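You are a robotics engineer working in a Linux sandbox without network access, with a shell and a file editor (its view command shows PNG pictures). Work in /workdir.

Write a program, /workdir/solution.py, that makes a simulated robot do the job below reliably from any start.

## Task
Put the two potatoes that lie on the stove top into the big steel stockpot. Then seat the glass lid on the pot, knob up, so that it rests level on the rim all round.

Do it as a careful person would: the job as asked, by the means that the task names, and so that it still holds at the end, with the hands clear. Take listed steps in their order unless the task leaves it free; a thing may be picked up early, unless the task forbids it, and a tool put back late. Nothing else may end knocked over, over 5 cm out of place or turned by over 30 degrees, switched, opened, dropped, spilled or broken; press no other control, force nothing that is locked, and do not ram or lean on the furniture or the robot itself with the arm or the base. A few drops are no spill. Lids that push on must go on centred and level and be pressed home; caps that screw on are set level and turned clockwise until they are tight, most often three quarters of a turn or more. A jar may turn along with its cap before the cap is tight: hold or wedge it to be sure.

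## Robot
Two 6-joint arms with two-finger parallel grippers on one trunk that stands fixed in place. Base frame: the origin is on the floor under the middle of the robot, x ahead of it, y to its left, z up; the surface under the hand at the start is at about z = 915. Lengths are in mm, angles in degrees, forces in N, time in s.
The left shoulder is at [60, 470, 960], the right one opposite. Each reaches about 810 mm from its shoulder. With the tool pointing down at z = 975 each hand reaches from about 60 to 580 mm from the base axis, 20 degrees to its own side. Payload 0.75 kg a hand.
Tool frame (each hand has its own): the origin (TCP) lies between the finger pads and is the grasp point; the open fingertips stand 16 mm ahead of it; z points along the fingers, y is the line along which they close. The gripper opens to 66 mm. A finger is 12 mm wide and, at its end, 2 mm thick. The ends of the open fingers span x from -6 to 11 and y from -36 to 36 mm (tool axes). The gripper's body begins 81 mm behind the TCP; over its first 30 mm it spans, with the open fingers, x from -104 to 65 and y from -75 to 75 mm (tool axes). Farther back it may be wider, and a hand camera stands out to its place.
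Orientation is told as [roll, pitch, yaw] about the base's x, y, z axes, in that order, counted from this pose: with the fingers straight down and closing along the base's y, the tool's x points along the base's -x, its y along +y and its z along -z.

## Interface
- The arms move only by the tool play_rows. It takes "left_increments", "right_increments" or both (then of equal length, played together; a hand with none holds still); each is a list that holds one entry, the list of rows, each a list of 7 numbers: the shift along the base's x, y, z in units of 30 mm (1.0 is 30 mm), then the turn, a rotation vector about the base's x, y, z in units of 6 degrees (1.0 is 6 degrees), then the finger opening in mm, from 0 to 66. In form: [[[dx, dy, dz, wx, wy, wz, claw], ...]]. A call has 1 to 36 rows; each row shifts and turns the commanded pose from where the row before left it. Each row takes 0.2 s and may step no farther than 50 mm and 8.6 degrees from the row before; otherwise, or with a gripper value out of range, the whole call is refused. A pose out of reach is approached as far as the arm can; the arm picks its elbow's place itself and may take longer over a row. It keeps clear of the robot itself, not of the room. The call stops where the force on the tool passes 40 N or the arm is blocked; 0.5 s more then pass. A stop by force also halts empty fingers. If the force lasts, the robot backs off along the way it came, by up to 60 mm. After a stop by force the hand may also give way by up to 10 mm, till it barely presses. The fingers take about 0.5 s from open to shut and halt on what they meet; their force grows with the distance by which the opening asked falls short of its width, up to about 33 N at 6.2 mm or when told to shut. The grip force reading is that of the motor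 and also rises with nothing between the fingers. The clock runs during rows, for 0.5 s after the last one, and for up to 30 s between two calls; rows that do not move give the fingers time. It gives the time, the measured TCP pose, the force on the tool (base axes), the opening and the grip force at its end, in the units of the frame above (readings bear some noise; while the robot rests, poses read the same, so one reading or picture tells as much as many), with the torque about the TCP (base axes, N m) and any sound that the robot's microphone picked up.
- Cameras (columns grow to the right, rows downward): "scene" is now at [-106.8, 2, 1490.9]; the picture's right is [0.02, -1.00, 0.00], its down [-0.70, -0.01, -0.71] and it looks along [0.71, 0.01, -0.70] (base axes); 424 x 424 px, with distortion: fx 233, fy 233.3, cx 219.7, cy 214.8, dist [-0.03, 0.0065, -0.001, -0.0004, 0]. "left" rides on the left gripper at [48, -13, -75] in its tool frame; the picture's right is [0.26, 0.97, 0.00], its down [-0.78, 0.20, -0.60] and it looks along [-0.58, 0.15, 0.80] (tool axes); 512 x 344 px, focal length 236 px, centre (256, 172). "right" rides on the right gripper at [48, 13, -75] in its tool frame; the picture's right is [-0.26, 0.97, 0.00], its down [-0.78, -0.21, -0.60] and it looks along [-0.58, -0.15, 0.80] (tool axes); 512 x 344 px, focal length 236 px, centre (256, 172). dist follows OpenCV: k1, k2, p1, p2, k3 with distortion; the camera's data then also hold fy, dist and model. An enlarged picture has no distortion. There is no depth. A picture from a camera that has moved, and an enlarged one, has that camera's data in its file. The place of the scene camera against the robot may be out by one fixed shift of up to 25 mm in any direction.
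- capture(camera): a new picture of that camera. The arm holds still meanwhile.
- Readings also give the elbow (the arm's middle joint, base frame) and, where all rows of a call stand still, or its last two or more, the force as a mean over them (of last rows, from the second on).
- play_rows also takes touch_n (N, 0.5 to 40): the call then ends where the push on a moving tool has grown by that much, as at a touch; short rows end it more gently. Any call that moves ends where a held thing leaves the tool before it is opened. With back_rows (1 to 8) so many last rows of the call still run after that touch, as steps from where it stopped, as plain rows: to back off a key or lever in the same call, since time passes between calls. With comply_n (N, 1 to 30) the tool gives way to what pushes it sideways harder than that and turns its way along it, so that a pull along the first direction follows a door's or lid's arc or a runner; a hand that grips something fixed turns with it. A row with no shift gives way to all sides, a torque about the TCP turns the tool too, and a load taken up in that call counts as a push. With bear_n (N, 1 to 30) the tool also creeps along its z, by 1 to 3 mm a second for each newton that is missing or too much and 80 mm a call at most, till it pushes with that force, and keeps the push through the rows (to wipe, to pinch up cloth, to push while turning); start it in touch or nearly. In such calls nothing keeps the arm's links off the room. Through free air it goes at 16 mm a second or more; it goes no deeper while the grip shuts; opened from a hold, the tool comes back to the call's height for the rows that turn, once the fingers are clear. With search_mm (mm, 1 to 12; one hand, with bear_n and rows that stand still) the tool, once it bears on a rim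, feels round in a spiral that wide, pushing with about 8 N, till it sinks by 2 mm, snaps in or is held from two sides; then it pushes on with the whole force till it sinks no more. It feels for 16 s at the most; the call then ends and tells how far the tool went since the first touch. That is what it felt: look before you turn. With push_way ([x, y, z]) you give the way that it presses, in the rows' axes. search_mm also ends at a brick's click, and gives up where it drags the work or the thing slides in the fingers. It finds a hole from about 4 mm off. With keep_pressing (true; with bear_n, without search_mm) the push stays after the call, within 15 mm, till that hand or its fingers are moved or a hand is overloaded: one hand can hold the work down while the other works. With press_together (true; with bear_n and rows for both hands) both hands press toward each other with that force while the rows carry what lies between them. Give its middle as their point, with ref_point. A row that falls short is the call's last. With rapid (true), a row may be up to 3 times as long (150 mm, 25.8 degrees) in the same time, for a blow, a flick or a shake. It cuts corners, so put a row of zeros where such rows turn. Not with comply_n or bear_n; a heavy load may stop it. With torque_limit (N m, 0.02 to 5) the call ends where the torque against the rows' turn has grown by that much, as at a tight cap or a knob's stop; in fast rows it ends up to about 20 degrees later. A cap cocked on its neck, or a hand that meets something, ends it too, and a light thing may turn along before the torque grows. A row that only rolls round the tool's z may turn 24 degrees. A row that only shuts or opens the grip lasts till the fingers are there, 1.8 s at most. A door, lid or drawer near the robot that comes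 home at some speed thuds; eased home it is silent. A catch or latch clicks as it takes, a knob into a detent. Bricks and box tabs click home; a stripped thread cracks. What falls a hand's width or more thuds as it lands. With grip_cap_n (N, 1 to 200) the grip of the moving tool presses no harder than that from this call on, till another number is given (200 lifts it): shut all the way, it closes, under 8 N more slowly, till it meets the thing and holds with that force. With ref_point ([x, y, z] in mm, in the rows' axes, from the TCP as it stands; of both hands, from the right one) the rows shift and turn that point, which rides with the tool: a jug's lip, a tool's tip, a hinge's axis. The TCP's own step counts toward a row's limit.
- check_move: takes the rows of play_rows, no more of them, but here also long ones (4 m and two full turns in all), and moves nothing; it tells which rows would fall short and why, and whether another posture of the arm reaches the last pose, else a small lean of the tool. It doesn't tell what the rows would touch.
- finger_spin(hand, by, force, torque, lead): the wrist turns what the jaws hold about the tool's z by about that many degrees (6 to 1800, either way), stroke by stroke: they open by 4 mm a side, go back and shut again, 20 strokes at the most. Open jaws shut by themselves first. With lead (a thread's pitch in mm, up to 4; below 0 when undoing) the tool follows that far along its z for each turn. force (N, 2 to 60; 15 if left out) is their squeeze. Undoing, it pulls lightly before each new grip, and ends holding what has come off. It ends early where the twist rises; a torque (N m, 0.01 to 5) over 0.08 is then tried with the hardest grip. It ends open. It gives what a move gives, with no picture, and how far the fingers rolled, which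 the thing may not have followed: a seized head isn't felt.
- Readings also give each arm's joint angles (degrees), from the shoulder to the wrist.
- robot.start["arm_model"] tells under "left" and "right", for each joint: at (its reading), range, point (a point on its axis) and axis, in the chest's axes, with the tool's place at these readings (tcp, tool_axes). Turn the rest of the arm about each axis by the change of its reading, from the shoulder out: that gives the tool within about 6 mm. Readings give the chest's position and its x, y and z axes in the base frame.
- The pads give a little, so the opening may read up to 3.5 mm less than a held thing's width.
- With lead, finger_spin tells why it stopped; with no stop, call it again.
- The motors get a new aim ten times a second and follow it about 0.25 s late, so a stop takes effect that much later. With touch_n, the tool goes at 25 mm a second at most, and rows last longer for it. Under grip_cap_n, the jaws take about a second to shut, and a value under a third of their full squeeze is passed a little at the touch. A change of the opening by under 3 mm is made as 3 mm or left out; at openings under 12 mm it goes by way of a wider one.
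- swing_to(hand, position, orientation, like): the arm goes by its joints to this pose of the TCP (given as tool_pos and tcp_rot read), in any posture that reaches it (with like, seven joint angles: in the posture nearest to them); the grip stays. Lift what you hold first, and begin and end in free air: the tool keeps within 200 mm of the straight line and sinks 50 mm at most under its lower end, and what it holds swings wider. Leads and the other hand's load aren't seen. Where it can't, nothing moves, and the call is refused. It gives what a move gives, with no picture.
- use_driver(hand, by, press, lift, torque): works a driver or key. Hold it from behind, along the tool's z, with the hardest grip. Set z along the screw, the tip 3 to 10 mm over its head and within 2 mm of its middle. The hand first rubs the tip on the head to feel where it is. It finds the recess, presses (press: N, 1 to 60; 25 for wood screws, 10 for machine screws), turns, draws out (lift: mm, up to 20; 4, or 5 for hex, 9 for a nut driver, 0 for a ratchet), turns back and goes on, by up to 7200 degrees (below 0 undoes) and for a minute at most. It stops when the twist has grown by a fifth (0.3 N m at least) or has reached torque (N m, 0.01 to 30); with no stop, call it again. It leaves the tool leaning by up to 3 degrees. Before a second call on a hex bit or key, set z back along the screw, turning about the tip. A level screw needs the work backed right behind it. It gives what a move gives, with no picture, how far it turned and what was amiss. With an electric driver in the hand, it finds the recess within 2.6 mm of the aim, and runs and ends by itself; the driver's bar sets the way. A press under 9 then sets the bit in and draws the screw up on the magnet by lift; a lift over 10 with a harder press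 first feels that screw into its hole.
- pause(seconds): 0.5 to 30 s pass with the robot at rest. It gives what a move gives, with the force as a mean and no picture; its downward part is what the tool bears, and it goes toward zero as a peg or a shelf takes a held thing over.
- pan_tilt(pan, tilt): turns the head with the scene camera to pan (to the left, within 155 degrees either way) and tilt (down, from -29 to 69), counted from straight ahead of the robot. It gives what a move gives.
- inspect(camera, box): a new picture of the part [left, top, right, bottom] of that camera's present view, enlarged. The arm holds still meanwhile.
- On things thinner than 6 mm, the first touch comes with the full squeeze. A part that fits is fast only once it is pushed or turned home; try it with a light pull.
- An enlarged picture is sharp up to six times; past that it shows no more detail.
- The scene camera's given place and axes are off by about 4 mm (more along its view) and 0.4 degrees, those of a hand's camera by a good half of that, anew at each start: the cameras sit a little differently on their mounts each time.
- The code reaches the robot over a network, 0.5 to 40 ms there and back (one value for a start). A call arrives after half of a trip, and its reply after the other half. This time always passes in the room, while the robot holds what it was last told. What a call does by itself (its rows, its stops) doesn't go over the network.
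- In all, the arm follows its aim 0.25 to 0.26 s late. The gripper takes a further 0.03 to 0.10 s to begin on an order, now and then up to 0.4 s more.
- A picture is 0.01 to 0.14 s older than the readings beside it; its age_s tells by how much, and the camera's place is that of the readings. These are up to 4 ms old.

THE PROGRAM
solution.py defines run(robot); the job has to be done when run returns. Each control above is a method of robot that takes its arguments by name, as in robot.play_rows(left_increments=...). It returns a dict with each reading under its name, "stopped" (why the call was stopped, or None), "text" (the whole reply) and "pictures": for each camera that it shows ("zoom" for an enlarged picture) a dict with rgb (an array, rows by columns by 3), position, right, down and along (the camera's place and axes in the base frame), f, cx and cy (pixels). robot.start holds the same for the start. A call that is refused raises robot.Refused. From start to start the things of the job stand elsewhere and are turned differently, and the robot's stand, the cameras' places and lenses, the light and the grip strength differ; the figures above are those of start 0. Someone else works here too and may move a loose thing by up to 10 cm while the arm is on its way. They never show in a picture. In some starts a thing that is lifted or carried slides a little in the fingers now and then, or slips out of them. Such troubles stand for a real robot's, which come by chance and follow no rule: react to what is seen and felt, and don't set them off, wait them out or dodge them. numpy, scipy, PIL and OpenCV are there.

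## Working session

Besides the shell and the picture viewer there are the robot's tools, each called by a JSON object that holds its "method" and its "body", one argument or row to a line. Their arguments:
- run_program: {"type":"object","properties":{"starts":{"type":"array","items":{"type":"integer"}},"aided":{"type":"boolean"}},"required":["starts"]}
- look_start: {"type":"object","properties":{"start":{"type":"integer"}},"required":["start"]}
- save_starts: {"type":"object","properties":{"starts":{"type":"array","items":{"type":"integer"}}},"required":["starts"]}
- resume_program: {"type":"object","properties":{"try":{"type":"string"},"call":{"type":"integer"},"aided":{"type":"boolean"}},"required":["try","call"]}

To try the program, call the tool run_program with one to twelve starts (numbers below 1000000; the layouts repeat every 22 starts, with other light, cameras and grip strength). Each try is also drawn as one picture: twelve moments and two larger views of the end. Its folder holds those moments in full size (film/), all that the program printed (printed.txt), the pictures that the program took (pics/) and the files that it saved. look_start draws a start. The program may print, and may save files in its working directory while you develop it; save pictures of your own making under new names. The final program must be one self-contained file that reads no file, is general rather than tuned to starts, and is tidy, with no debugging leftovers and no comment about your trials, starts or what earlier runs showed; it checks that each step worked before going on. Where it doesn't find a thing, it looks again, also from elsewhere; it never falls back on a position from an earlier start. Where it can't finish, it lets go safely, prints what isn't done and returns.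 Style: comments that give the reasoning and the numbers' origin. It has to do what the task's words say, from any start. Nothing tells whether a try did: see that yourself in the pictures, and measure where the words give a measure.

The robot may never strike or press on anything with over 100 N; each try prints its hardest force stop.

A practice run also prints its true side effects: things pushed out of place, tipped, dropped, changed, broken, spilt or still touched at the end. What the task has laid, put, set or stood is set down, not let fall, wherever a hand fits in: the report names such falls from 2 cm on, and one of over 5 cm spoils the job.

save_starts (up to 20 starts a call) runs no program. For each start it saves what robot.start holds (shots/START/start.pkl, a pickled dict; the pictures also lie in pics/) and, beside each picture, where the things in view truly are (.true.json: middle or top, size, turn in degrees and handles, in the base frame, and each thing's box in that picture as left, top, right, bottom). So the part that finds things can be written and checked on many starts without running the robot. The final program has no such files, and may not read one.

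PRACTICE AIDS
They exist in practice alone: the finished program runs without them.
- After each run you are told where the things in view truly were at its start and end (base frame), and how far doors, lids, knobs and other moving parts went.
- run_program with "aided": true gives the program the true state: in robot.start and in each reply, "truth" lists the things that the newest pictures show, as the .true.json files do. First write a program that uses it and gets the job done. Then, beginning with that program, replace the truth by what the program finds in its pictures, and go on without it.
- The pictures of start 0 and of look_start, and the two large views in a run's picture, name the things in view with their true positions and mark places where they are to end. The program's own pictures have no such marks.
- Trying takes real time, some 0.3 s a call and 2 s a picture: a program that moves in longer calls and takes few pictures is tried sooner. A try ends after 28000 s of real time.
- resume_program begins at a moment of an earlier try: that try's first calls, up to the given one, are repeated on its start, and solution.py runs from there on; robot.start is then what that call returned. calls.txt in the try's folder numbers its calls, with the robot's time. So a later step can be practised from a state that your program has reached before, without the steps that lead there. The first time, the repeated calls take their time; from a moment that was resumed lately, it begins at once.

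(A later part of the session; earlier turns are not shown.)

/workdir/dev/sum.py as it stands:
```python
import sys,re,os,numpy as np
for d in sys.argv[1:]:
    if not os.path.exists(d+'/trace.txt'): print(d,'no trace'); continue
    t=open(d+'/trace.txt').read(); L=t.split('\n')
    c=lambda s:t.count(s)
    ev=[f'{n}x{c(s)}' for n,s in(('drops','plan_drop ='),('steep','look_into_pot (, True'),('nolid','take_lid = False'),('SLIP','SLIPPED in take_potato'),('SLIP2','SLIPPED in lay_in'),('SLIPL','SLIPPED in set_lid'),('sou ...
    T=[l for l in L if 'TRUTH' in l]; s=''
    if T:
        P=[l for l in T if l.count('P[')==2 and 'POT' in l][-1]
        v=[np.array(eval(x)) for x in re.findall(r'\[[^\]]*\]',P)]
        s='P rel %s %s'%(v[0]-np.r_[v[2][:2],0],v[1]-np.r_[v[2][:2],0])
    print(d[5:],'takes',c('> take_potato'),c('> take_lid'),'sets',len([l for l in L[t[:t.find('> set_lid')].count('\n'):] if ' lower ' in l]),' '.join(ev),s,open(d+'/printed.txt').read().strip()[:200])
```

```bash
cd /workdir && cat src/d_motion.py src/c_plan.py
```

```text
# -------------------------------------------------------------------- motion
PARK = {"left": np.array([250.0, 430.0, 1170.0, 0, 0, 0]),
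        "right": np.array([250.0, -400.0, 1170.0, 0, 0, 0])}


def friction_lead(hand, points):
    """By how much each joint's command must lead for it to slide, [toward smaller,
    toward larger] angles, as measured in free air. The shoulder's friction grows with
    the weight it lifts, so with the hand's distance: 3 degrees, or 35 mm, at full reach."""
    radius = np.linalg.norm(points[..., :2] - SHOULDER[hand][:2], axis=-1)
    lead = np.tile([[-0.1, 0.0, -0.9, 0.0, -0.2, 0.0], [0.1, 0.0, 0.2, 0.0, 0.3, 0.0]], (len(points), 1, 1))
    lead[:, 0, 1] = -0.005 * np.maximum(radius - 120, 0)
    return lead


class Slipped(Exception):
    """The held thing has left the fingers."""


class Arm:
    """One arm. Its joints stick until their command leads them by a degree or so, so
    each is told its wanted angle plus that lead, which is learnt anew at every move."""

    def __init__(self, robot, hand):
        self.robot, self.hand = robot, hand
        self.reading = robot.start
        self.claw = OPEN
        self.held = None        # the opening at which it gripped what it holds
        self.aim_at(self.slack())

    def aim_at(self, joints):
        """Take note of a command that was set by other means than rows."""
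        self.aim = joints
        self.learnt = np.zeros((2, 6))

    def slack(self):
        """The command under which the arm neither presses nor lifts: the middle of the
        joints' friction. A stop leaves the command there too."""
        return joints_of(self.hand, self.pose) + friction_lead(self.hand, self.point[None])[0].mean(axis=0)

    @property
    def point(self):
        return np.array(self.reading[f"{self.hand}_tool_pos"])

    @property
    def axes(self):
        return euler("xyz", *self.reading[f"{self.hand}_tcp_rot"]) @ TOOL_DOWN

    @property
    def pose(self):
        return pose_of(self.hand, self.point, self.axes)

    @property
    def joints(self):
        angles = np.delete(self.reading[f"{self.hand}_joint angles"], 2)
        return angles * ([-1, 1, 1, -1, 1, -1] if self.hand == "left" else 1)

    @property
    def opening(self):
        return self.reading[f"{self.hand}_opening"]

    def look(self):
        return View(self.robot.capture(camera=self.hand)["pictures"][self.hand])

    def swing_aside(self):
        """Swing out of the head camera's way. The command is then known exactly."""
        pose = PARK[self.hand]
        angles = Rotation.from_matrix(tool_axes(self.hand, pose) @ TOOL_DOWN).as_euler("xyz", degrees=True)
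        self.reading = self.robot.swing_to(hand=self.hand, position=pose[:3].tolist(),
                                           orientation=angles.tolist(),
                                           like=self.reading[f"{self.hand}_joint angles"])
        self.aim_at(self.slack() if self.reading["stopped"] else joints_of(self.hand, pose))

    def play(self, aims):
        """Command these joint angles, one set a row. False if the robot stopped."""
        points, axes = tool_at(self.hand, np.vstack([self.aim, aims]))
        turns = Rotation.from_matrix(axes[1:] @ np.swapaxes(axes[:-1], 1, 2)).as_rotvec(degrees=True)
        rows = []
        for shift, twist in zip(np.diff(points, axis=0), turns):
            parts = int(max(np.linalg.norm(shift) / 45, np.linalg.norm(twist) / 8)) + 1
            rows += [[*(shift / 30 / parts).tolist(), *(twist / 6 / parts).tolist(), self.claw]] * parts
        for first in range(0, len(rows), 36):
            self.reading = self.robot.play_rows(**{f"{self.hand}_increments": [rows[first:first + 36]]})
            if self.reading["stopped"]:
                break
        if self.reading["stopped"]:
            self.aim_at(self.slack())
        else:
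            self.aim = aims[-1]
        if self.held is not None and self.opening < self.held / 3:
            self.held = None
            raise Slipped
        return not self.reading["stopped"]

    def move(self, pose, step=22.0):
        """Go to the pose once, setting off and arriving gently. step: mean mm a row."""
        start, before = self.pose, self.joints
        change = pose - start
        swing = abs(azimuth(self.hand, pose) - azimuth(self.hand, start)) + np.linalg.norm(change[3:])
        count = int(np.ceil(max(np.linalg.norm(change[:3]) / step, swing / 4.0, 1)))
        ease = (1 - np.cos(np.pi * np.arange(1, count + 1) / count)) / 2
        path = start + ease[:, None] * change
        wanted, friction = joints_of(self.hand, path), friction_lead(self.hand, path[:, :3])

        each = np.arange(6)
        aim, at, way = self.aim.copy(), before.copy(), np.full(6, -1)
        aims = []
        for angles, lead in zip(wanted, friction):
            going = np.abs(angles - at) > 0.09      # less is within the readings' grain
            way[going] = (angles > at)[going]
            at[going] = angles[going]
            aim = np.where(going, angles + (lead + self.learnt)[way, each], aim)
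            aims.append(aim)
        if not self.play(np.array(aims)):
            return False

        # A joint that is still stuck gets a little more than it misses.
        asked = way >= 0
        stuck = np.abs(self.joints - before) < 0.12
        learnt = self.aim - self.joints - friction[-1, way, each] + 0.1 * stuck * (2 * way - 1)
        self.learnt[way[asked], each[asked]] = np.clip(learnt, -3, 3)[asked]
        return True

    def reach(self, pose, within=2.0, step=22.0, tries=6):
        """Move until the TCP reads within so many mm of the pose; False if it doesn't."""
        for _ in range(tries):
            if self.move(pose, step) and np.linalg.norm(pose[:3] - self.point) <= within:
                return True
        return False

    def lower(self, pose, within=3.0, step=10.0):
        """Go down to within so many mm of the pose. True if something holds the hand up;
        it then stops pressing."""
        learnt = self.learnt.copy()
        for _ in range(6):
            height, finished = self.point[2], self.move(pose, step)
            if self.point[2] - pose[2] < within:
                return False
            if finished and height - self.point[2] < 1.5:
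                break
        self.learnt = learnt
        self.play(self.slack()[None])
        return True

    def grip(self, least, most):
        """Shut the fingers. True if they hold something of a width in that range."""
        self.claw = SHUT
        self.play(np.array([self.aim] * 3))
        if least <= self.opening <= most:
            self.held = self.opening
        return self.held is not None

    def release(self):
        self.claw, self.held = OPEN, None
        self.play(np.array([self.aim] * 2))

    def park(self):
        """Rise clear of the things, then go out of the head camera's way."""
        pose = self.pose
        if pose[2] < CARRY_Z + 10:
            pose[2] = CARRY_Z + 20
            while strain(self.hand, pose) > 0 and span_of(self.hand, pose) > REACH:
                pose[:3] -= 5 * heading(azimuth(self.hand, pose))
            self.reach(pose, 15)
        self.reach(PARK[self.hand], 25, step=30)


# ------------------------------------------------------------------ planning
@dataclass
class Pot:
    centre: np.ndarray      # of the rim
    yaw: float              # of the line through both handles


@dataclass
class Potato:
    centre: np.ndarray
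    yaw: float              # of the long axis
    score: float = 1.0      # how well its picture fitted

    @classmethod
    def lying(cls, skin):
        """The potato with this skin, once it has settled on the pot's floor."""
        middle = skin.mean(axis=0)[:2]
        x, y = np.linalg.svd(skin[:, :2] - middle)[2][0]
        return cls(np.r_[middle, POT_FLOOR + POTATO[2]], np.degrees(np.arctan2(y, x)))

    def axes(self):
        return turn(self.yaw * UP)

    def skin(self):
        """Points on its surface, from its centre."""
        ways = np.array([w for w in np.ndindex(3, 3, 3) if w != (1, 1, 1)]) - 1.0
        return (unit(ways) * POTATO) @ self.axes().T


def box_gap(*beyond):
    """Distance from a box, given by how far a point lies beyond each pair of its faces."""
    beyond = np.array(beyond)
    return np.linalg.norm(np.maximum(beyond, 0), axis=0) + np.minimum(beyond.max(axis=0), 0)


def pot_gap(points, pot, hollow):
    d = (points - pot.centre) @ turn(pot.yaw * UP)
    r = np.hypot(d[..., 0], d[..., 1])
    if hollow:              # all round the opening counts as solid, the handles with it
        return box_gap(POT_INNER_R - r, d[..., 2])
    handles = box_gap(np.abs(d[..., 0]) - HANDLE_R, np.abs(d[..., 1]) - HANDLE_HALF,
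                      np.abs(points[..., 2] - HANDLE_Z) - 8)
    return np.minimum(box_gap(r - POT_R, d[..., 2]), handles)


def potato_gap(points, potato):
    d = (points - potato.centre) @ potato.axes()
    size = np.linalg.norm(d / POTATO, axis=-1) + 1e-9
    return np.linalg.norm(d, axis=-1) * (1 - 1 / size)


def arm_points(hand, poses):
    """The gripper's hull and the underside of the forearm (30 mm thick from its axis)."""
    wrist, joints = wrist_of(hand, poses), joints_of(hand, poses)
    forearm = euler("ZY", joints[..., 0], joints[..., 1] + joints[..., 2] - 90)[..., 0]
    along = np.arange(40.0, 201, 40)[:, None]
    under = wrist[..., None, :] - along * forearm[..., None, :] - 30 * UP
    return np.concatenate([placed(hand, poses, HULL[hand]), under], axis=-2)


def crowding(gap, wanted):
    """Cost of a gap: nothing from the wanted one on, rising ever faster below it."""
    return np.maximum(wanted - gap, 0) ** 2 / wanted


CARRY_Z = RIM + 70.0        # TCP height at which a held potato clears the rim by over 25 mm
LID_LIFT = 30.0             # of the carried lid over the rim; the arm may sag by 15 mm
STABLE = 80.0               # the lid lies firm on the rim while its middle is 20 mm inside it
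KNOB_AHEAD = 85.0           # from there the knob is in view, and out of the fingers' way


def plan_pick(hand, potato, pot, others):
    """The grasp across the potato's width with most room round it: (pose over it, grasp
    pose), or None. The tool leans as far as reach and the neighbours ask."""
    grasps, overs, effort = [], [], []
    stove = potato.centre[2] - (POTATO_Z - TOP)
    for flip in (0, 180):
        for pitch in range(-50, 51, 5):
            for bank in range(-20, 21, 5):
                axes = (turn((potato.yaw + flip) * UP) @ turn([bank, 0, 0])
                        @ turn([0, pitch, 0]) @ TOOL_DOWN)
                # The pads reach about 12 mm past the potato's middle, unless that
                # would bring a fingertip within 8 mm of the stove.
                point = potato.centre - 4 * axes[:, 2]
                lowest = point[2] + (HULL[hand][:12] @ axes[2]).min()
                point = point + max(0.0, stove + 8 - lowest) * UP
                grasp = pose_of(hand, point, axes)
                for slant in (1.0, 0.5):
                    way = UP + slant * (axes[:, 2] / axes[2, 2] - UP)
                    grasps.append(grasp)
                    overs.append(pose_of(hand, point + way * (CARRY_Z - point[2]), axes))
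                    effort.append(0.004 * pitch ** 2 + 0.03 * bank ** 2
                                  + 0.0003 * grasp[5] ** 2 + (slant < 1))
    grasps, overs = np.array(grasps), np.array(overs)
    paths = grasps[:, None] + np.linspace(0, 1, 8)[:, None] * (overs - grasps)[:, None]
    flat = paths.reshape(-1, 6)
    points = arm_points(hand, flat)
    gap = pot_gap(points, pot, hollow=False).min(axis=-1)
    for other in others:    # a potato only rolls when brushed, so it may come closer
        gap = np.minimum(gap, potato_gap(points, other).min(axis=-1) + 12)
    gap = gap.reshape(len(paths), -1).min(axis=1)
    beyond = strain(hand, flat).reshape(len(paths), -1).max(axis=1)
    beyond[np.abs(overs[:, 5] - grasps[:, 5]) > 90] = 99
    best = np.argmin(np.array(effort) + 1.5 * crowding(gap, 35) + 30 * beyond)
    if beyond[best] > 3 or gap[best] < 3:
        return None
    return overs[best], grasps[best]


def plan_drop(hand, load, pot, inside):
    """The way into the pot: (pose over the rim, pose that lays the potato down), or None.
    load: the held potato's skin in tool axes. inside: potatoes that lie there already.
    The first potato goes to one side, to leave room for the second."""
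    steps = np.linspace(0, 1, 9)[:, None]
    out = heading(azimuth(hand, pot.centre))
    across = np.cross(UP, out)

    def build(v):
        low = np.column_stack([pot.centre + v[:, :1] * out + v[:, 1:2] * across, v[:, 2:5]])
        sole = (load @ np.swapaxes(tool_axes(hand, low), -1, -2))[..., 2].min(axis=-1)
        low[:, 2] = POT_FLOOR - sole + np.abs(v[:, 5])
        high = low.copy()
        high[:, :2] += (v[:, 6:7] * out + v[:, 7:8] * across)[:, :2]
        high[:, 2] = RIM + 25 - sole
        high[:, 3] += v[:, 8]
        return high, low

    def judge(v):
        high, low = build(v)
        flat = (low[:, None] + steps * (high - low)[:, None]).reshape(-1, 6)
        body, held = arm_points(hand, flat), placed(hand, flat, load)
        # Once under the rim, the potato can only brush the wall, so it needs less room.
        spare = np.tile(np.interp(steps[:, 0], [0, 0.5], [18, 8]), len(v))
        gap = np.minimum(pot_gap(body, pot, True).min(axis=-1), pot_gap(held, pot, True).min(axis=-1) + spare)
        gap = gap.reshape(len(v), -1).min(axis=1)
        beyond = strain(hand, flat, FULL_REACH).reshape(len(v), -1).max(axis=1)
        stretch = np.maximum(span_of(hand, flat) - REACH, 0).reshape(len(v), -1).max(axis=1)
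        end = placed(hand, low, np.vstack([load, HULL[hand][:20]]))
        # How far the potato's middle sinks once it is let go: kept well under 2 cm.
        fall = end[:, :len(load), 2].mean(axis=1) - POT_FLOOR - POTATO[2]
        cost = (3 * crowding(gap, 22) + 30 * beyond + 0.8 * stretch + 0.15 * fall + 2 * np.maximum(fall - 13, 0)
                + 0.001 * v[:, 2] ** 2 + 0.002 * v[:, 3] ** 2 + 0.0003 * v[:, 4] ** 2
                + 0.0005 * (v[:, 6] ** 2 + v[:, 7] ** 2) + 0.002 * v[:, 8] ** 2
                + crowding(end[:, len(load):, 2].min(axis=1) - POT_FLOOR, 6))
        for potato in inside:
            cost += 0.6 * crowding(potato_gap(end, potato).min(axis=1), 15)
            cost += crowding(np.linalg.norm(end[:, :len(load), :2].mean(axis=1) - potato.centre[:2], axis=1), 78)
        if not inside:
            cost += 0.9 * crowding(np.abs(v[:, 1]), 60)
        return cost, gap, beyond

    # Cross-entropy search: draw many ways, then draw again round the best of them.
    rng = np.random.default_rng(0)
    results = []
    for side in (-35.0, 0.0, 35.0):
        mean = np.array([15, side, 20, side / 3, 0, 4, 0, 0, 0])
        spread = np.array([30, 20, 15, 10, 40, 4, 25, 15, 8.0])
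        for _ in range(18):
            draws = mean + spread * rng.standard_normal((120, 9))
            draws[0] = mean
            elite = draws[np.argsort(judge(draws)[0])[:16]]
            mean, spread = elite.mean(axis=0), 0.4 * spread + 0.65 * elite.std(axis=0)
        results.append(elite[0])
    results = np.array(results)
    cost, gap, beyond = judge(results)
    best = np.argmin(cost)
    if beyond[best] > 3 or gap[best] < 0:
        return None
    high, low = build(results)
    return high[best], low[best]


def grip_poses(places, lean, rises):
    """Poses that hold the knob of a lid whose underside is so far above the places."""
    knobs = places + (KNOB_UP + np.reshape(rises, (-1, 1))) * UP
    return np.column_stack([knobs, np.tile([lean, 0, 0], (len(knobs), 1))])


def backed_off(hand, pose, distance):
    return shifted(hand, pose, -distance * tool_axes(hand, pose)[:, 2])


def lid_goal(hand, lean, pot):
    """The place nearest to the middle of the rim to which this hand can bring the lid.
    The hand farther from the pot stretches no more than it must: the other can finish."""
    shorts = np.arange(0.0, 300, 2)
    places = pot.centre - shorts[:, None] * heading(azimuth(hand, pot.centre))
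    poses = grip_poses(places, lean, LID_LIFT)
    nearer = hand == min(SHOULDER, key=lambda name: flat_distance(SHOULDER[name], pot.centre))
    reach = np.where(nearer | (shorts >= STABLE - 8), REACH + 4, REACH - 12)
    return places[np.argmax(strain(hand, poses, reach) <= 0)]


def plan_lid(lid, pot):
    """How to take the lid to bring it nearest to its seat: (hand, lean, mm that it stays
    short), or None. The more the tool leans outward, the farther it reaches; the lid
    then keeps that lean. Beyond 60 degrees the hand camera would come down on the glass."""
    options = []
    for hand, lean in product(SHOULDER, np.arange(24.0, 61, 2)):
        way = grip_poses(lid, lean, np.linspace(0, RIM + LID_LIFT - lid[2], 4))
        way = np.vstack([way, backed_off(hand, way[0], KNOB_AHEAD)])
        if strain(hand, way).max() > 0 or pot_gap(arm_points(hand, way), pot, hollow=False).min() < 8:
            continue
        goal = lid_goal(hand, lean, pot)
        short = flat_distance(goal, pot.centre)
        stretch = max(span_of(hand, grip_poses(goal, lean, 0))[0] - EASY_REACH, 0)
        options.append((short + 0.3 * stretch + 0.02 * lean, hand, lean, short))
    return min(options)[1:] if options else None


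def free_spot(near, radius, pot, suits):
    """The place on the stove nearest to near that suits and leaves a thing of that
    radius clear of the pot, or None. The ranges hold for any stand of the robot."""
    places = lattice(np.arange(370.0, 640, 20), np.arange(-280.0, 200, 20), [TOP])
    places = places[pot_gap(places + (HANDLE_Z - TOP) * UP, pot, False) > radius + 20]
    places = places[np.argsort(np.linalg.norm(places - near, axis=1))]
    return next((place for place in places if suits(place)), None)
```

{"method": "run_program", "body": {
  "starts": [1,3,15,10,17,6,12],
  "aided": true
}}

```text
start 1: the program ran to its end; ended at 188 s after 162 calls; force stops 2, the hardest at 40 N; side effects: potato was dropped, not set down; potato was let fall 13 cm into its place; picture: runs/019_start1/film.png
truly, at the start (base frame, mm): potato middle [590.0, -261.0, 936.0], turned -98.0 degrees; stockpot middle [593.0, -43.0, 978.0], turned -1.0 degrees; potato middle [377.0, -157.0, 939.0], turned -151.0 degrees; stockpot lid middle [458.0, 262.0, 940.0], turned 153.0 degrees; oven mitt middle [530.0, -465.0, 943.0]; vent fan button middle [587.0, -315.0, 1432.0], slid to -0.0 (shut 0.0, open 3.0); utensil unit top drawer middle [550.0, 579.0, 805.0], slid to 0.0 (shut 0.0, open 400.0)
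truly, at the end (base frame, mm): stockpot middle [593.0, -43.0, 978.0], turned -1.0 degrees; stockpot lid middle [593.0, -42.0, 1065.0], turned 130.0 degrees; oven mitt middle [530.0, -465.0, 943.0]; vent fan button middle [587.0, -315.0, 1432.0], slid to -0.0 (shut 0.0, open 3.0)
truly, parts that move: vent fan button slides from 0 (shut) to 3 (open) mm: -0 at the start, -0 to -0 on the way, -0 at the end; utensil unit top drawer slides from 0 (shut) to 400 (open) mm: 0 at the start, 0 to 0 on the way, 0 at the end; cooktop light button slides from 0 (shut) to 3 (open) mm: -0 at the start, -0 to -0 on the way, -0 at the end; oven door turns from 0 (shut) to 88 (open) degrees: -0 at the start, -0 to -0 on the way, -0 at the end; oven knob turns from 0 (shut) to 300 (open) degrees: 0 at the start, 0 to 0 on the way, 0 at the end; back right burner knob turns from 0 (shut) to 270 (open) degrees: 0 at the start, 0 to 0 on the way, 0 at the end; back left burner knob turns from 0 (shut) to 270 (open) degrees: 0 at the start, 0 to 0 on the way, 0 at the end; front right burner knob turns from 0 (shut) to 270 (open) degrees: 0 at the start, 0 to 0 on the way, 0 at the end

start 3: the program ran to its end; ended at 156 s after 139 calls; force stops 2, the hardest at 40 N; side effects: potato was dropped, not set down; potato was let fall 13 cm into its place; picture: runs/019_start3/film.png
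truly, at the start (base frame, mm): potato middle [412.0, -304.0, 936.0], turned -103.0 degrees; stockpot middle [594.0, -50.0, 978.0], turned 176.0 degrees; potato middle [305.0, -229.0, 939.0], turned -120.0 degrees; stockpot lid middle [524.0, 208.0, 940.0], turned -172.0 degrees; cooktop light button middle [537.0, -303.0, 1432.0], slid to -0.0 (shut 0.0, open 3.0); vent fan button middle [537.0, -365.0, 1432.0], slid to -0.0 (shut 0.0, open 3.0); microwave start button middle [537.0, -303.0, 1497.0], slid to -0.0 (shut 0.0, open 3.0); microwave stop button middle [537.0, -365.0, 1497.0], slid to -0.0 (shut 0.0, open 3.0); utensil unit top drawer middle [500.0, 529.0, 805.0], slid to 0.0 (shut 0.0, open 400.0)
truly, at the end (base frame, mm): stockpot middle [594.0, -50.0, 978.0], turned 176.0 degrees; stockpot lid middle [594.0, -48.0, 1065.0], turned 171.0 degrees; oven mitt middle [480.0, -515.0, 943.0]; vent fan button middle [537.0, -365.0, 1432.0], slid to -0.0 (shut 0.0, open 3.0); cooktop light button middle [537.0, -303.0, 1432.0], slid to -0.0 (shut 0.0, open 3.0); microwave stop button middle [537.0, -365.0, 1497.0], slid to -0.0 (shut 0.0, open 3.0); microwave start button middle [537.0, -303.0, 1497.0], slid to -0.0 (shut 0.0, open 3.0); utensil unit top drawer middle [500.0, 529.0, 805.0], slid to 0.0 (shut 0.0, open 400.0)
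truly, parts that move: cooktop light button slides from 0 (shut) to 3 (open) mm: -0 at the start, -0 to -0 on the way, -0 at the end; vent fan button slides from 0 (shut) to 3 (open) mm: -0 at the start, -0 to -0 on the way, -0 at the end; microwave start button slides from 0 (shut) to 3 (open) mm: -0 at the start, -0 to -0 on the way, -0 at the end; microwave stop button slides from 0 (shut) to 3 (open) mm: -0 at the start, -0 to -0 on the way, -0 at the end; utensil unit top drawer slides from 0 (shut) to 400 (open) mm: 0 at the start, 0 to 0 on the way, 0 at the end; oven door turns from 0 (shut) to 88 (open) degrees: -0 at the start, -0 to -0 on the way, -0 at the end; oven knob turns from 0 (shut) to 300 (open) degrees: 0 at the start, 0 to 0 on the way, 0 at the end; back left burner knob turns from 0 (shut) to 270 (open) degrees: 0 at the start, 0 to 0 on the way, 0 at the end

start 15: the program ran to its end; ended at 205 s after 170 calls; force stops 0; side effects: none; picture: runs/019_start15/film.png
truly, at the start (base frame, mm): potato middle [619.0, -228.0, 936.0], turned -2.0 degrees; stockpot middle [447.0, -29.0, 978.0], turned 159.0 degrees; potato middle [423.0, -272.0, 939.0], turned 59.0 degrees; stockpot lid middle [525.0, 279.0, 940.0], turned 93.0 degrees; oven mitt middle [480.0, -465.0, 943.0]; vent fan button middle [537.0, -315.0, 1432.0], slid to -0.0 (shut 0.0, open 3.0); utensil unit top drawer middle [500.0, 579.0, 805.0], slid to 0.0 (shut 0.0, open 400.0); cooktop light button middle [537.0, -253.0, 1432.0], slid to -0.0 (shut 0.0, open 3.0); microwave stop button middle [537.0, -315.0, 1497.0], slid to -0.0 (shut 0.0, open 3.0)
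truly, at the end (base frame, mm): stockpot middle [446.0, -29.0, 978.0], turned 160.0 degrees; stockpot lid middle [447.0, -30.0, 1065.0], turned 63.0 degrees; oven mitt middle [480.0, -465.0, 943.0]; vent fan button middle [537.0, -315.0, 1432.0], slid to -0.0 (shut 0.0, open 3.0); cooktop light button middle [537.0, -253.0, 1432.0], slid to -0.0 (shut 0.0, open 3.0); microwave stop button middle [537.0, -315.0, 1497.0], slid to -0.0 (shut 0.0, open 3.0)
truly, parts that move: vent fan button slides from 0 (shut) to 3 (open) mm: -0 at the start, -0 to -0 on the way, -0 at the end; utensil unit top drawer slides from 0 (shut) to 400 (open) mm: 0 at the start, 0 to 0 on the way, 0 at the end; cooktop light button slides from 0 (shut) to 3 (open) mm: -0 at the start, -0 to -0 on the way, -0 at the end; microwave stop button slides from 0 (shut) to 3 (open) mm: -0 at the start, -0 to -0 on the way, -0 at the end; microwave start button slides from 0 (shut) to 3 (open) mm: -0 at the start, -0 to -0 on the way, -0 at the end; back right burner knob turns from 0 (shut) to 270 (open) degrees: 0 at the start, 0 to 0 on the way, 0 at the end; front right burner knob turns from 0 (shut) to 270 (open) degrees: 0 at the start, 0 to 0 on the way, 0 at the end; oven knob turns from 0 (shut) to 300 (open) degrees: 0 at the start, 0 to 0 on the way, 0 at the end

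start 10: the program ran to its end; ended at 178 s after 170 calls; force stops 0; side effects: potato was dropped, not set down; potato was let fall 14 cm into its place; picture: runs/019_start10/film.png
truly, at the start (base frame, mm): potato middle [617.0, -269.0, 936.0], turned 39.0 degrees; stockpot middle [536.0, -45.0, 978.0], turned -173.0 degrees; potato middle [501.0, -295.0, 939.0], turned 83.0 degrees; stockpot lid middle [627.0, 261.0, 940.0], turned 89.0 degrees; oven mitt middle [630.0, -465.0, 943.0]
truly, at the end (base frame, mm): stockpot middle [537.0, -43.0, 978.0], turned -173.0 degrees; stockpot lid middle [537.0, -43.0, 1065.0], turned 58.0 degrees; oven mitt middle [630.0, -465.0, 943.0]
truly, parts that move: vent fan button slides from 0 (shut) to 3 (open) mm: -0 at the start, -0 to -0 on the way, -0 at the end; cooktop light button slides from 0 (shut) to 3 (open) mm: -0 at the start, -0 to -0 on the way, -0 at the end; front right burner knob turns from 0 (shut) to 270 (open) degrees: 0 at the start, 0 to 0 on the way, 0 at the end; back right burner knob turns from 0 (shut) to 270 (open) degrees: 0 at the start, 0 to 0 on the way, 0 at the end; oven knob turns from 0 (shut) to 300 (open) degrees: 0 at the start, 0 to 0 on the way, 0 at the end; oven door turns from 0 (shut) to 88 (open) degrees: -0 at the start, -0 to -0 on the way, -0 at the end; front left burner knob turns from 0 (shut) to 270 (open) degrees: 0 at the start, 0 to 0 on the way, 0 at the end; back left burner knob turns from 0 (shut) to 270 (open) degrees: 0 at the start, 0 to 0 on the way, 0 at the end

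start 17: the program ran to its end; ended at 129 s after 106 calls; force stops 0; side effects: none; picture: runs/019_start17/film.png
truly, at the start (base frame, mm): potato middle [427.0, -257.0, 936.0], turned -118.0 degrees; stockpot middle [391.0, -10.0, 978.0], turned 176.0 degrees; potato middle [311.0, -265.0, 939.0], turned -102.0 degrees; stockpot lid middle [454.0, 243.0, 940.0], turned 3.0 degrees; oven mitt middle [480.0, -465.0, 943.0]; vent fan button middle [537.0, -315.0, 1432.0], slid to -0.0 (shut 0.0, open 3.0); utensil unit top drawer middle [500.0, 579.0, 805.0], slid to 0.0 (shut 0.0, open 400.0); cooktop light button middle [537.0, -253.0, 1432.0], slid to -0.0 (shut 0.0, open 3.0)
truly, at the end (base frame, mm): potato middle [384.0, 44.0, 941.0], turned -63.0 degrees; stockpot middle [391.0, -10.0, 978.0], turned 176.0 degrees; potato middle [451.0, -11.0, 946.0], turned -171.0 degrees; stockpot lid middle [457.0, 243.0, 940.0], turned 3.0 degrees; oven mitt middle [480.0, -465.0, 943.0]; vent fan button middle [537.0, -315.0, 1432.0], slid to -0.0 (shut 0.0, open 3.0); cooktop light button middle [537.0, -253.0, 1432.0], slid to -0.0 (shut 0.0, open 3.0)
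truly, parts that move: vent fan button slides from 0 (shut) to 3 (open) mm: -0 at the start, -0 to -0 on the way, -0 at the end; utensil unit top drawer slides from 0 (shut) to 400 (open) mm: 0 at the start, 0 to 0 on the way, 0 at the end; cooktop light button slides from 0 (shut) to 3 (open) mm: -0 at the start, -0 to -0 on the way, -0 at the end; oven door turns from 0 (shut) to 88 (open) degrees: -0 at the start, -0 to -0 on the way, -0 at the end; oven knob turns from 0 (shut) to 300 (open) degrees: 0 at the start, 0 to 0 on the way, 0 at the end; back right burner knob turns from 0 (shut) to 270 (open) degrees: 0 at the start, 0 to 0 on the way, 0 at the end; back left burner knob turns from 0 (shut) to 270 (open) degrees: 0 at the start, 0 to 0 on the way, 0 at the end; front right burner knob turns from 0 (shut) to 270 (open) degrees: 0 at the start, 0 to 0 on the way, 0 at the end
Not done: seat the lid (injected).

start 6: the program ran to its end; ended at 190 s after 179 calls; force stops 7, the hardest at 40 N; side effects: none; picture: runs/019_start6/film.png
truly, at the start (base frame, mm): potato middle [660.0, -302.0, 936.0], turned 47.0 degrees; stockpot middle [569.0, -30.0, 978.0], turned 90.0 degrees; potato middle [485.0, -268.0, 939.0], turned 150.0 degrees; stockpot lid middle [570.0, 266.0, 940.0], turned 104.0 degrees; oven mitt middle [630.0, -465.0, 943.0]
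truly, at the end (base frame, mm): stockpot middle [573.0, -31.0, 978.0], turned 90.0 degrees; stockpot lid middle [571.0, -31.0, 1065.0], turned 76.0 degrees; oven mitt middle [630.0, -465.0, 943.0]
truly, parts that move: vent fan button slides from 0 (shut) to 3 (open) mm: -0 at the start, -0 to -0 on the way, -0 at the end; cooktop light button slides from 0 (shut) to 3 (open) mm: -0 at the start, -0 to -0 on the way, -0 at the end; microwave stop button slides from 0 (shut) to 3 (open) mm: -0 at the start, -0 to -0 on the way, -0 at the end; microwave start button slides from 0 (shut) to 3 (open) mm: -0 at the start, -0 to -0 on the way, -0 at the end; oven knob turns from 0 (shut) to 300 (open) degrees: 0 at the start, 0 to 0 on the way, 0 at the end; back left burner knob turns from 0 (shut) to 270 (open) degrees: 0 at the start, 0 to 0 on the way, 0 at the end; back right burner knob turns from 0 (shut) to 270 (open) degrees: 0 at the start, 0 to 0 on the way, 0 at the end; microwave turntable turns from 0 (shut) to 360 (open) degrees: 0 at the start, 0 to 0 on the way, 0 at the end

start 12: the program ran to its end; ended at 169 s after 155 calls; force stops 0; side effects: none; picture: runs/019_start12/film.png
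truly, at the start (base frame, mm): potato middle [489.0, -255.0, 936.0], turned -79.0 degrees; stockpot middle [530.0, -30.0, 978.0], turned 90.0 degrees; potato middle [344.0, -206.0, 939.0], turned -67.0 degrees; stockpot lid middle [443.0, 263.0, 940.0], turned 82.0 degrees; oven mitt middle [480.0, -465.0, 943.0]; vent fan button middle [537.0, -315.0, 1432.0], slid to -0.0 (shut 0.0, open 3.0); utensil unit top drawer middle [500.0, 579.0, 805.0], slid to 0.0 (shut 0.0, open 400.0); cooktop light button middle [537.0, -253.0, 1432.0], slid to -0.0 (shut 0.0, open 3.0); microwave stop button middle [537.0, -315.0, 1497.0], slid to -0.0 (shut 0.0, open 3.0)
truly, at the end (base frame, mm): stockpot middle [532.0, -23.0, 978.0], turned 90.0 degrees; stockpot lid middle [533.0, -25.0, 1065.0], turned 60.0 degrees; oven mitt middle [480.0, -465.0, 943.0]; vent fan button middle [537.0, -315.0, 1432.0], slid to -0.0 (shut 0.0, open 3.0); cooktop light button middle [537.0, -253.0, 1432.0], slid to -0.0 (shut 0.0, open 3.0); microwave stop button middle [537.0, -315.0, 1497.0], slid to -0.0 (shut 0.0, open 3.0)
truly, parts that move: vent fan button slides from 0 (shut) to 3 (open) mm: -0 at the start, -0 to -0 on the way, -0 at the end; utensil unit top drawer slides from 0 (shut) to 400 (open) mm: 0 at the start, 0 to 0 on the way, 0 at the end; cooktop light button slides from 0 (shut) to 3 (open) mm: -0 at the start, -0 to -0 on the way, -0 at the end; microwave stop button slides from 0 (shut) to 3 (open) mm: -0 at the start, -0 to -0 on the way, -0 at the end; microwave start button slides from 0 (shut) to 3 (open) mm: -0 at the start, -0 to -0 on the way, -0 at the end; oven door turns from 0 (shut) to 88 (open) degrees: -0 at the start, -0 to -0 on the way,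 -0 at the end; oven knob turns from 0 (shut) to 300 (open) degrees: 0 at the start, 0 to 0 on the way, 0 at the end; back right burner knob turns from 0 (shut) to 270 (open) degrees: 0 at the start, 0 to 0 on the way, 0 at the end
```

```bash
cd /workdir && python dev/sum.py runs/019_start* | cut -c1-260; for s in 1 3 10 15; do echo == $s; grep -n -A14 INJECT runs/019_start$s/trace.txt | cut -c1-220; done
```

```text
019_start1 takes 2 2 sets 4 dropsx2 steepx1 SLIP2x1 stopx2 P rel [ 67  16 944] [ -4 -12 940] 
019_start10 takes 2 2 sets 4 dropsx2 SLIP2x1 P rel [ 27  64 944] [ 60 -16 941] 
019_start12 takes 2 2 sets 3 dropsx2 P rel [ 59  14 944] [ 13  51 940] 
019_start15 takes 3 1 sets 2 dropsx3 steepx1 SLIP2x1 P rel [ 57   3 944] [  6  56 941] 
019_start17 takes 2 1 sets 1 dropsx2 putbackx1 letgox1 P rel [ 60  -1 946] [ -7  54 941] Not done: seat the lid (injected).
019_start3 takes 2 2 sets 2 dropsx2 SLIP2x1 stopx2 P rel [ 20  70 946] [  5 -11 941] 
019_start6 takes 2 2 sets 4 dropsx2 stopx7 P rel [  7  58 944] [ 58  -1 941] 
== 1
81:  66   77.4  INJECT drop at [ 541.3  -87.7 1095.1]
82-  68   80.2  SLIPPED in lay_in_pot
83-  69   81.5 release = None
84-  69   81.5 > count_potatoes (, 2)
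85-  69   81.5  > look_into_pot (, False)
86-  70   85.4   reach r [ 481.6 -134.9 1125.    24.     0.     0. ] -> True off [-1.2 -1.1  4.5] op 65.7
87-  71   85.4       TRUTH P[660, -27, 944] P[589, -55, 940] POT[593, -43, 978] LID[458, 262, 940]
88-  71   85.4   potatoes_in = (Potato([671.6  -8.7 944.5] 93 0.70))
89-  71   85.4  look_into_pot = (Potato([671.6  -8.7 944.5] 93 0.70))
90-  71   85.4  > look_into_pot (, True)
91-  72   93.2   reach r [ 548.2  -82.  1125.    44.     0.  -140. ] -> True off [1.2 0.6 3.2] op 65.7
92-  73   93.2   potatoes_in = (Potato([588.1 -45.2 944.5] 34 0.81), Potato([666.6 -13.2 944.5] 87 0.79))
93-  73   93.2  look_into_pot = (Potato([588.1 -45.2 944.5] 34 0.81), Potato([666.6 -13.2 944.5] 87 0.79))
94-  75  102.8 reach r [ 250. -400. 1170.    0.    0.    0.] -> True off [-0.4 -3.9 -0.5] op 65.7
95-  75  102.8 > find_lid ()
== 3
80:  66   74.5  INJECT drop at [ 540.8  -92.4 1099.1]
81-  68   77.8  SLIPPED in lay_in_pot
82-  69   79.2 release = None
83-  69   79.2 > count_potatoes (, 2)
84-  69   79.2  > look_into_pot (, False)
85-  70   82.1   reach r [ 481.7 -137.4 1125.    24.     0.     0. ] -> True off [-1.7 -1.7  2. ] op 66.0
86-  71   82.1       TRUTH P[614, 20, 946] P[599, -61, 941] POT[594, -50, 978] LID[524, 208, 940]
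87-  71   82.1   potatoes_in = (Potato([620.6  45.9 944.5] 3 0.78), Potato([601.1 -44.6 944.5] 2 0.60))
88-  71   82.1  look_into_pot = (Potato([620.6  45.9 944.5] 3 0.78), Potato([601.1 -44.6 944.5] 2 0.60))
89-  72   85.2 reach r [ 250. -400. 1170.    0.    0.    0.] -> True off [0.  1.4 1. ] op 66.0
90-  72   85.2 > find_lid ()
91-  73   85.2  fit_level = ([ 600.1  -48.5 1040. ], 0.30)
92-  73   85.2  fit_level = ([ 602.6  -51.8 1083. ], 0.21)
93-  73   85.2  fit_level = ([ 596.1  -51.  1040. ], 0.33)
94-  73   85.2  fit_lid = None
== 10
30:  30   29.3  INJECT drop at [ 486.8  -89.8 1102.3]
31-  32   32.6  SLIPPED in lay_in_pot
32-  33   34.3 release = None
33-  33   34.3 > count_potatoes (, 1)
34-  33   34.3  > look_into_pot (, False)
35-  34   36.8   reach r [ 454.1 -119.2 1125.    22.     0.     0. ] -> True off [-0.1 -0.4  2.4] op 66.1
36-  35   36.8       TRUTH P[570, 1, 944] P[617, -269, 936] POT[536, -44, 978] LID[627, 261, 940]
37-  35   36.8   potatoes_in = (Potato([566.3 -13.6 944.5] 105 0.84))
38-  35   36.8  look_into_pot = (Potato([566.3 -13.6 944.5] 105 0.84))
39-  36   39.8 reach r [ 250. -400. 1170.    0.    0.    0.] -> True off [ 1.5  3.5 -0.5] op 66.1
40-  36   39.8 > find_pot ()
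41-  38   39.8  fit_pot = (Pot([ 536.6  -45.7 1040. ] 6), 0.76)
42-  38   39.8  fit_level = ([ 536.6  -45.6 1040. ], 0.69)
43-  38   39.8 > find_potatoes ()
44-  39   39.8  potatoes_in = (Potato([ 613.5 -266.5  939. ] 40 0.78), Potato([ 740.  -117.5  939. ] -24 0.52))
== 15
79:  71   79.9  INJECT drop at [ 373.3 -124.8 1094.2]
80-  73   83.0  SLIPPED in lay_in_pot
81-  74   84.3 release = None
82-  74   84.3 > count_potatoes (, 2)
83-  74   84.3  > look_into_pot (, False)
84-  75   87.9   reach r [ 377.7 -118.9 1125.     8.     0.     0. ] -> True off [ 0.4 -0.8 -3.6] op 65.9
85-  76   87.9       TRUTH P[506, -26, 945] P[323, -198, 936] POT[447, -29, 978] LID[525, 279, 940]
86-  76   87.9   potatoes_in = (Potato([490.5 -34.3 944.5] 10 0.65))
87-  76   87.9  look_into_pot = (Potato([490.5 -34.3 944.5] 10 0.65))
88-  76   87.9  > look_into_pot (, True)
89-  77   95.8   reach r [ 411.2  -81.8 1125.    20.     0.  -140. ] -> True off [2.3 1.  2.9] op 65.9
90-  78   95.8   potatoes_in = (Potato([495.5 -38.3 944.5] 18 0.73))
91-  78   95.8  look_into_pot = (Potato([495.5 -38.3 944.5] 18 0.73))
92-  80  105.6 reach r [ 250. -400. 1170.    0.    0.    0.] -> True off [ 0.  -0.1  0.9] op 65.9
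93-  80  105.6 > find_pot ()
```

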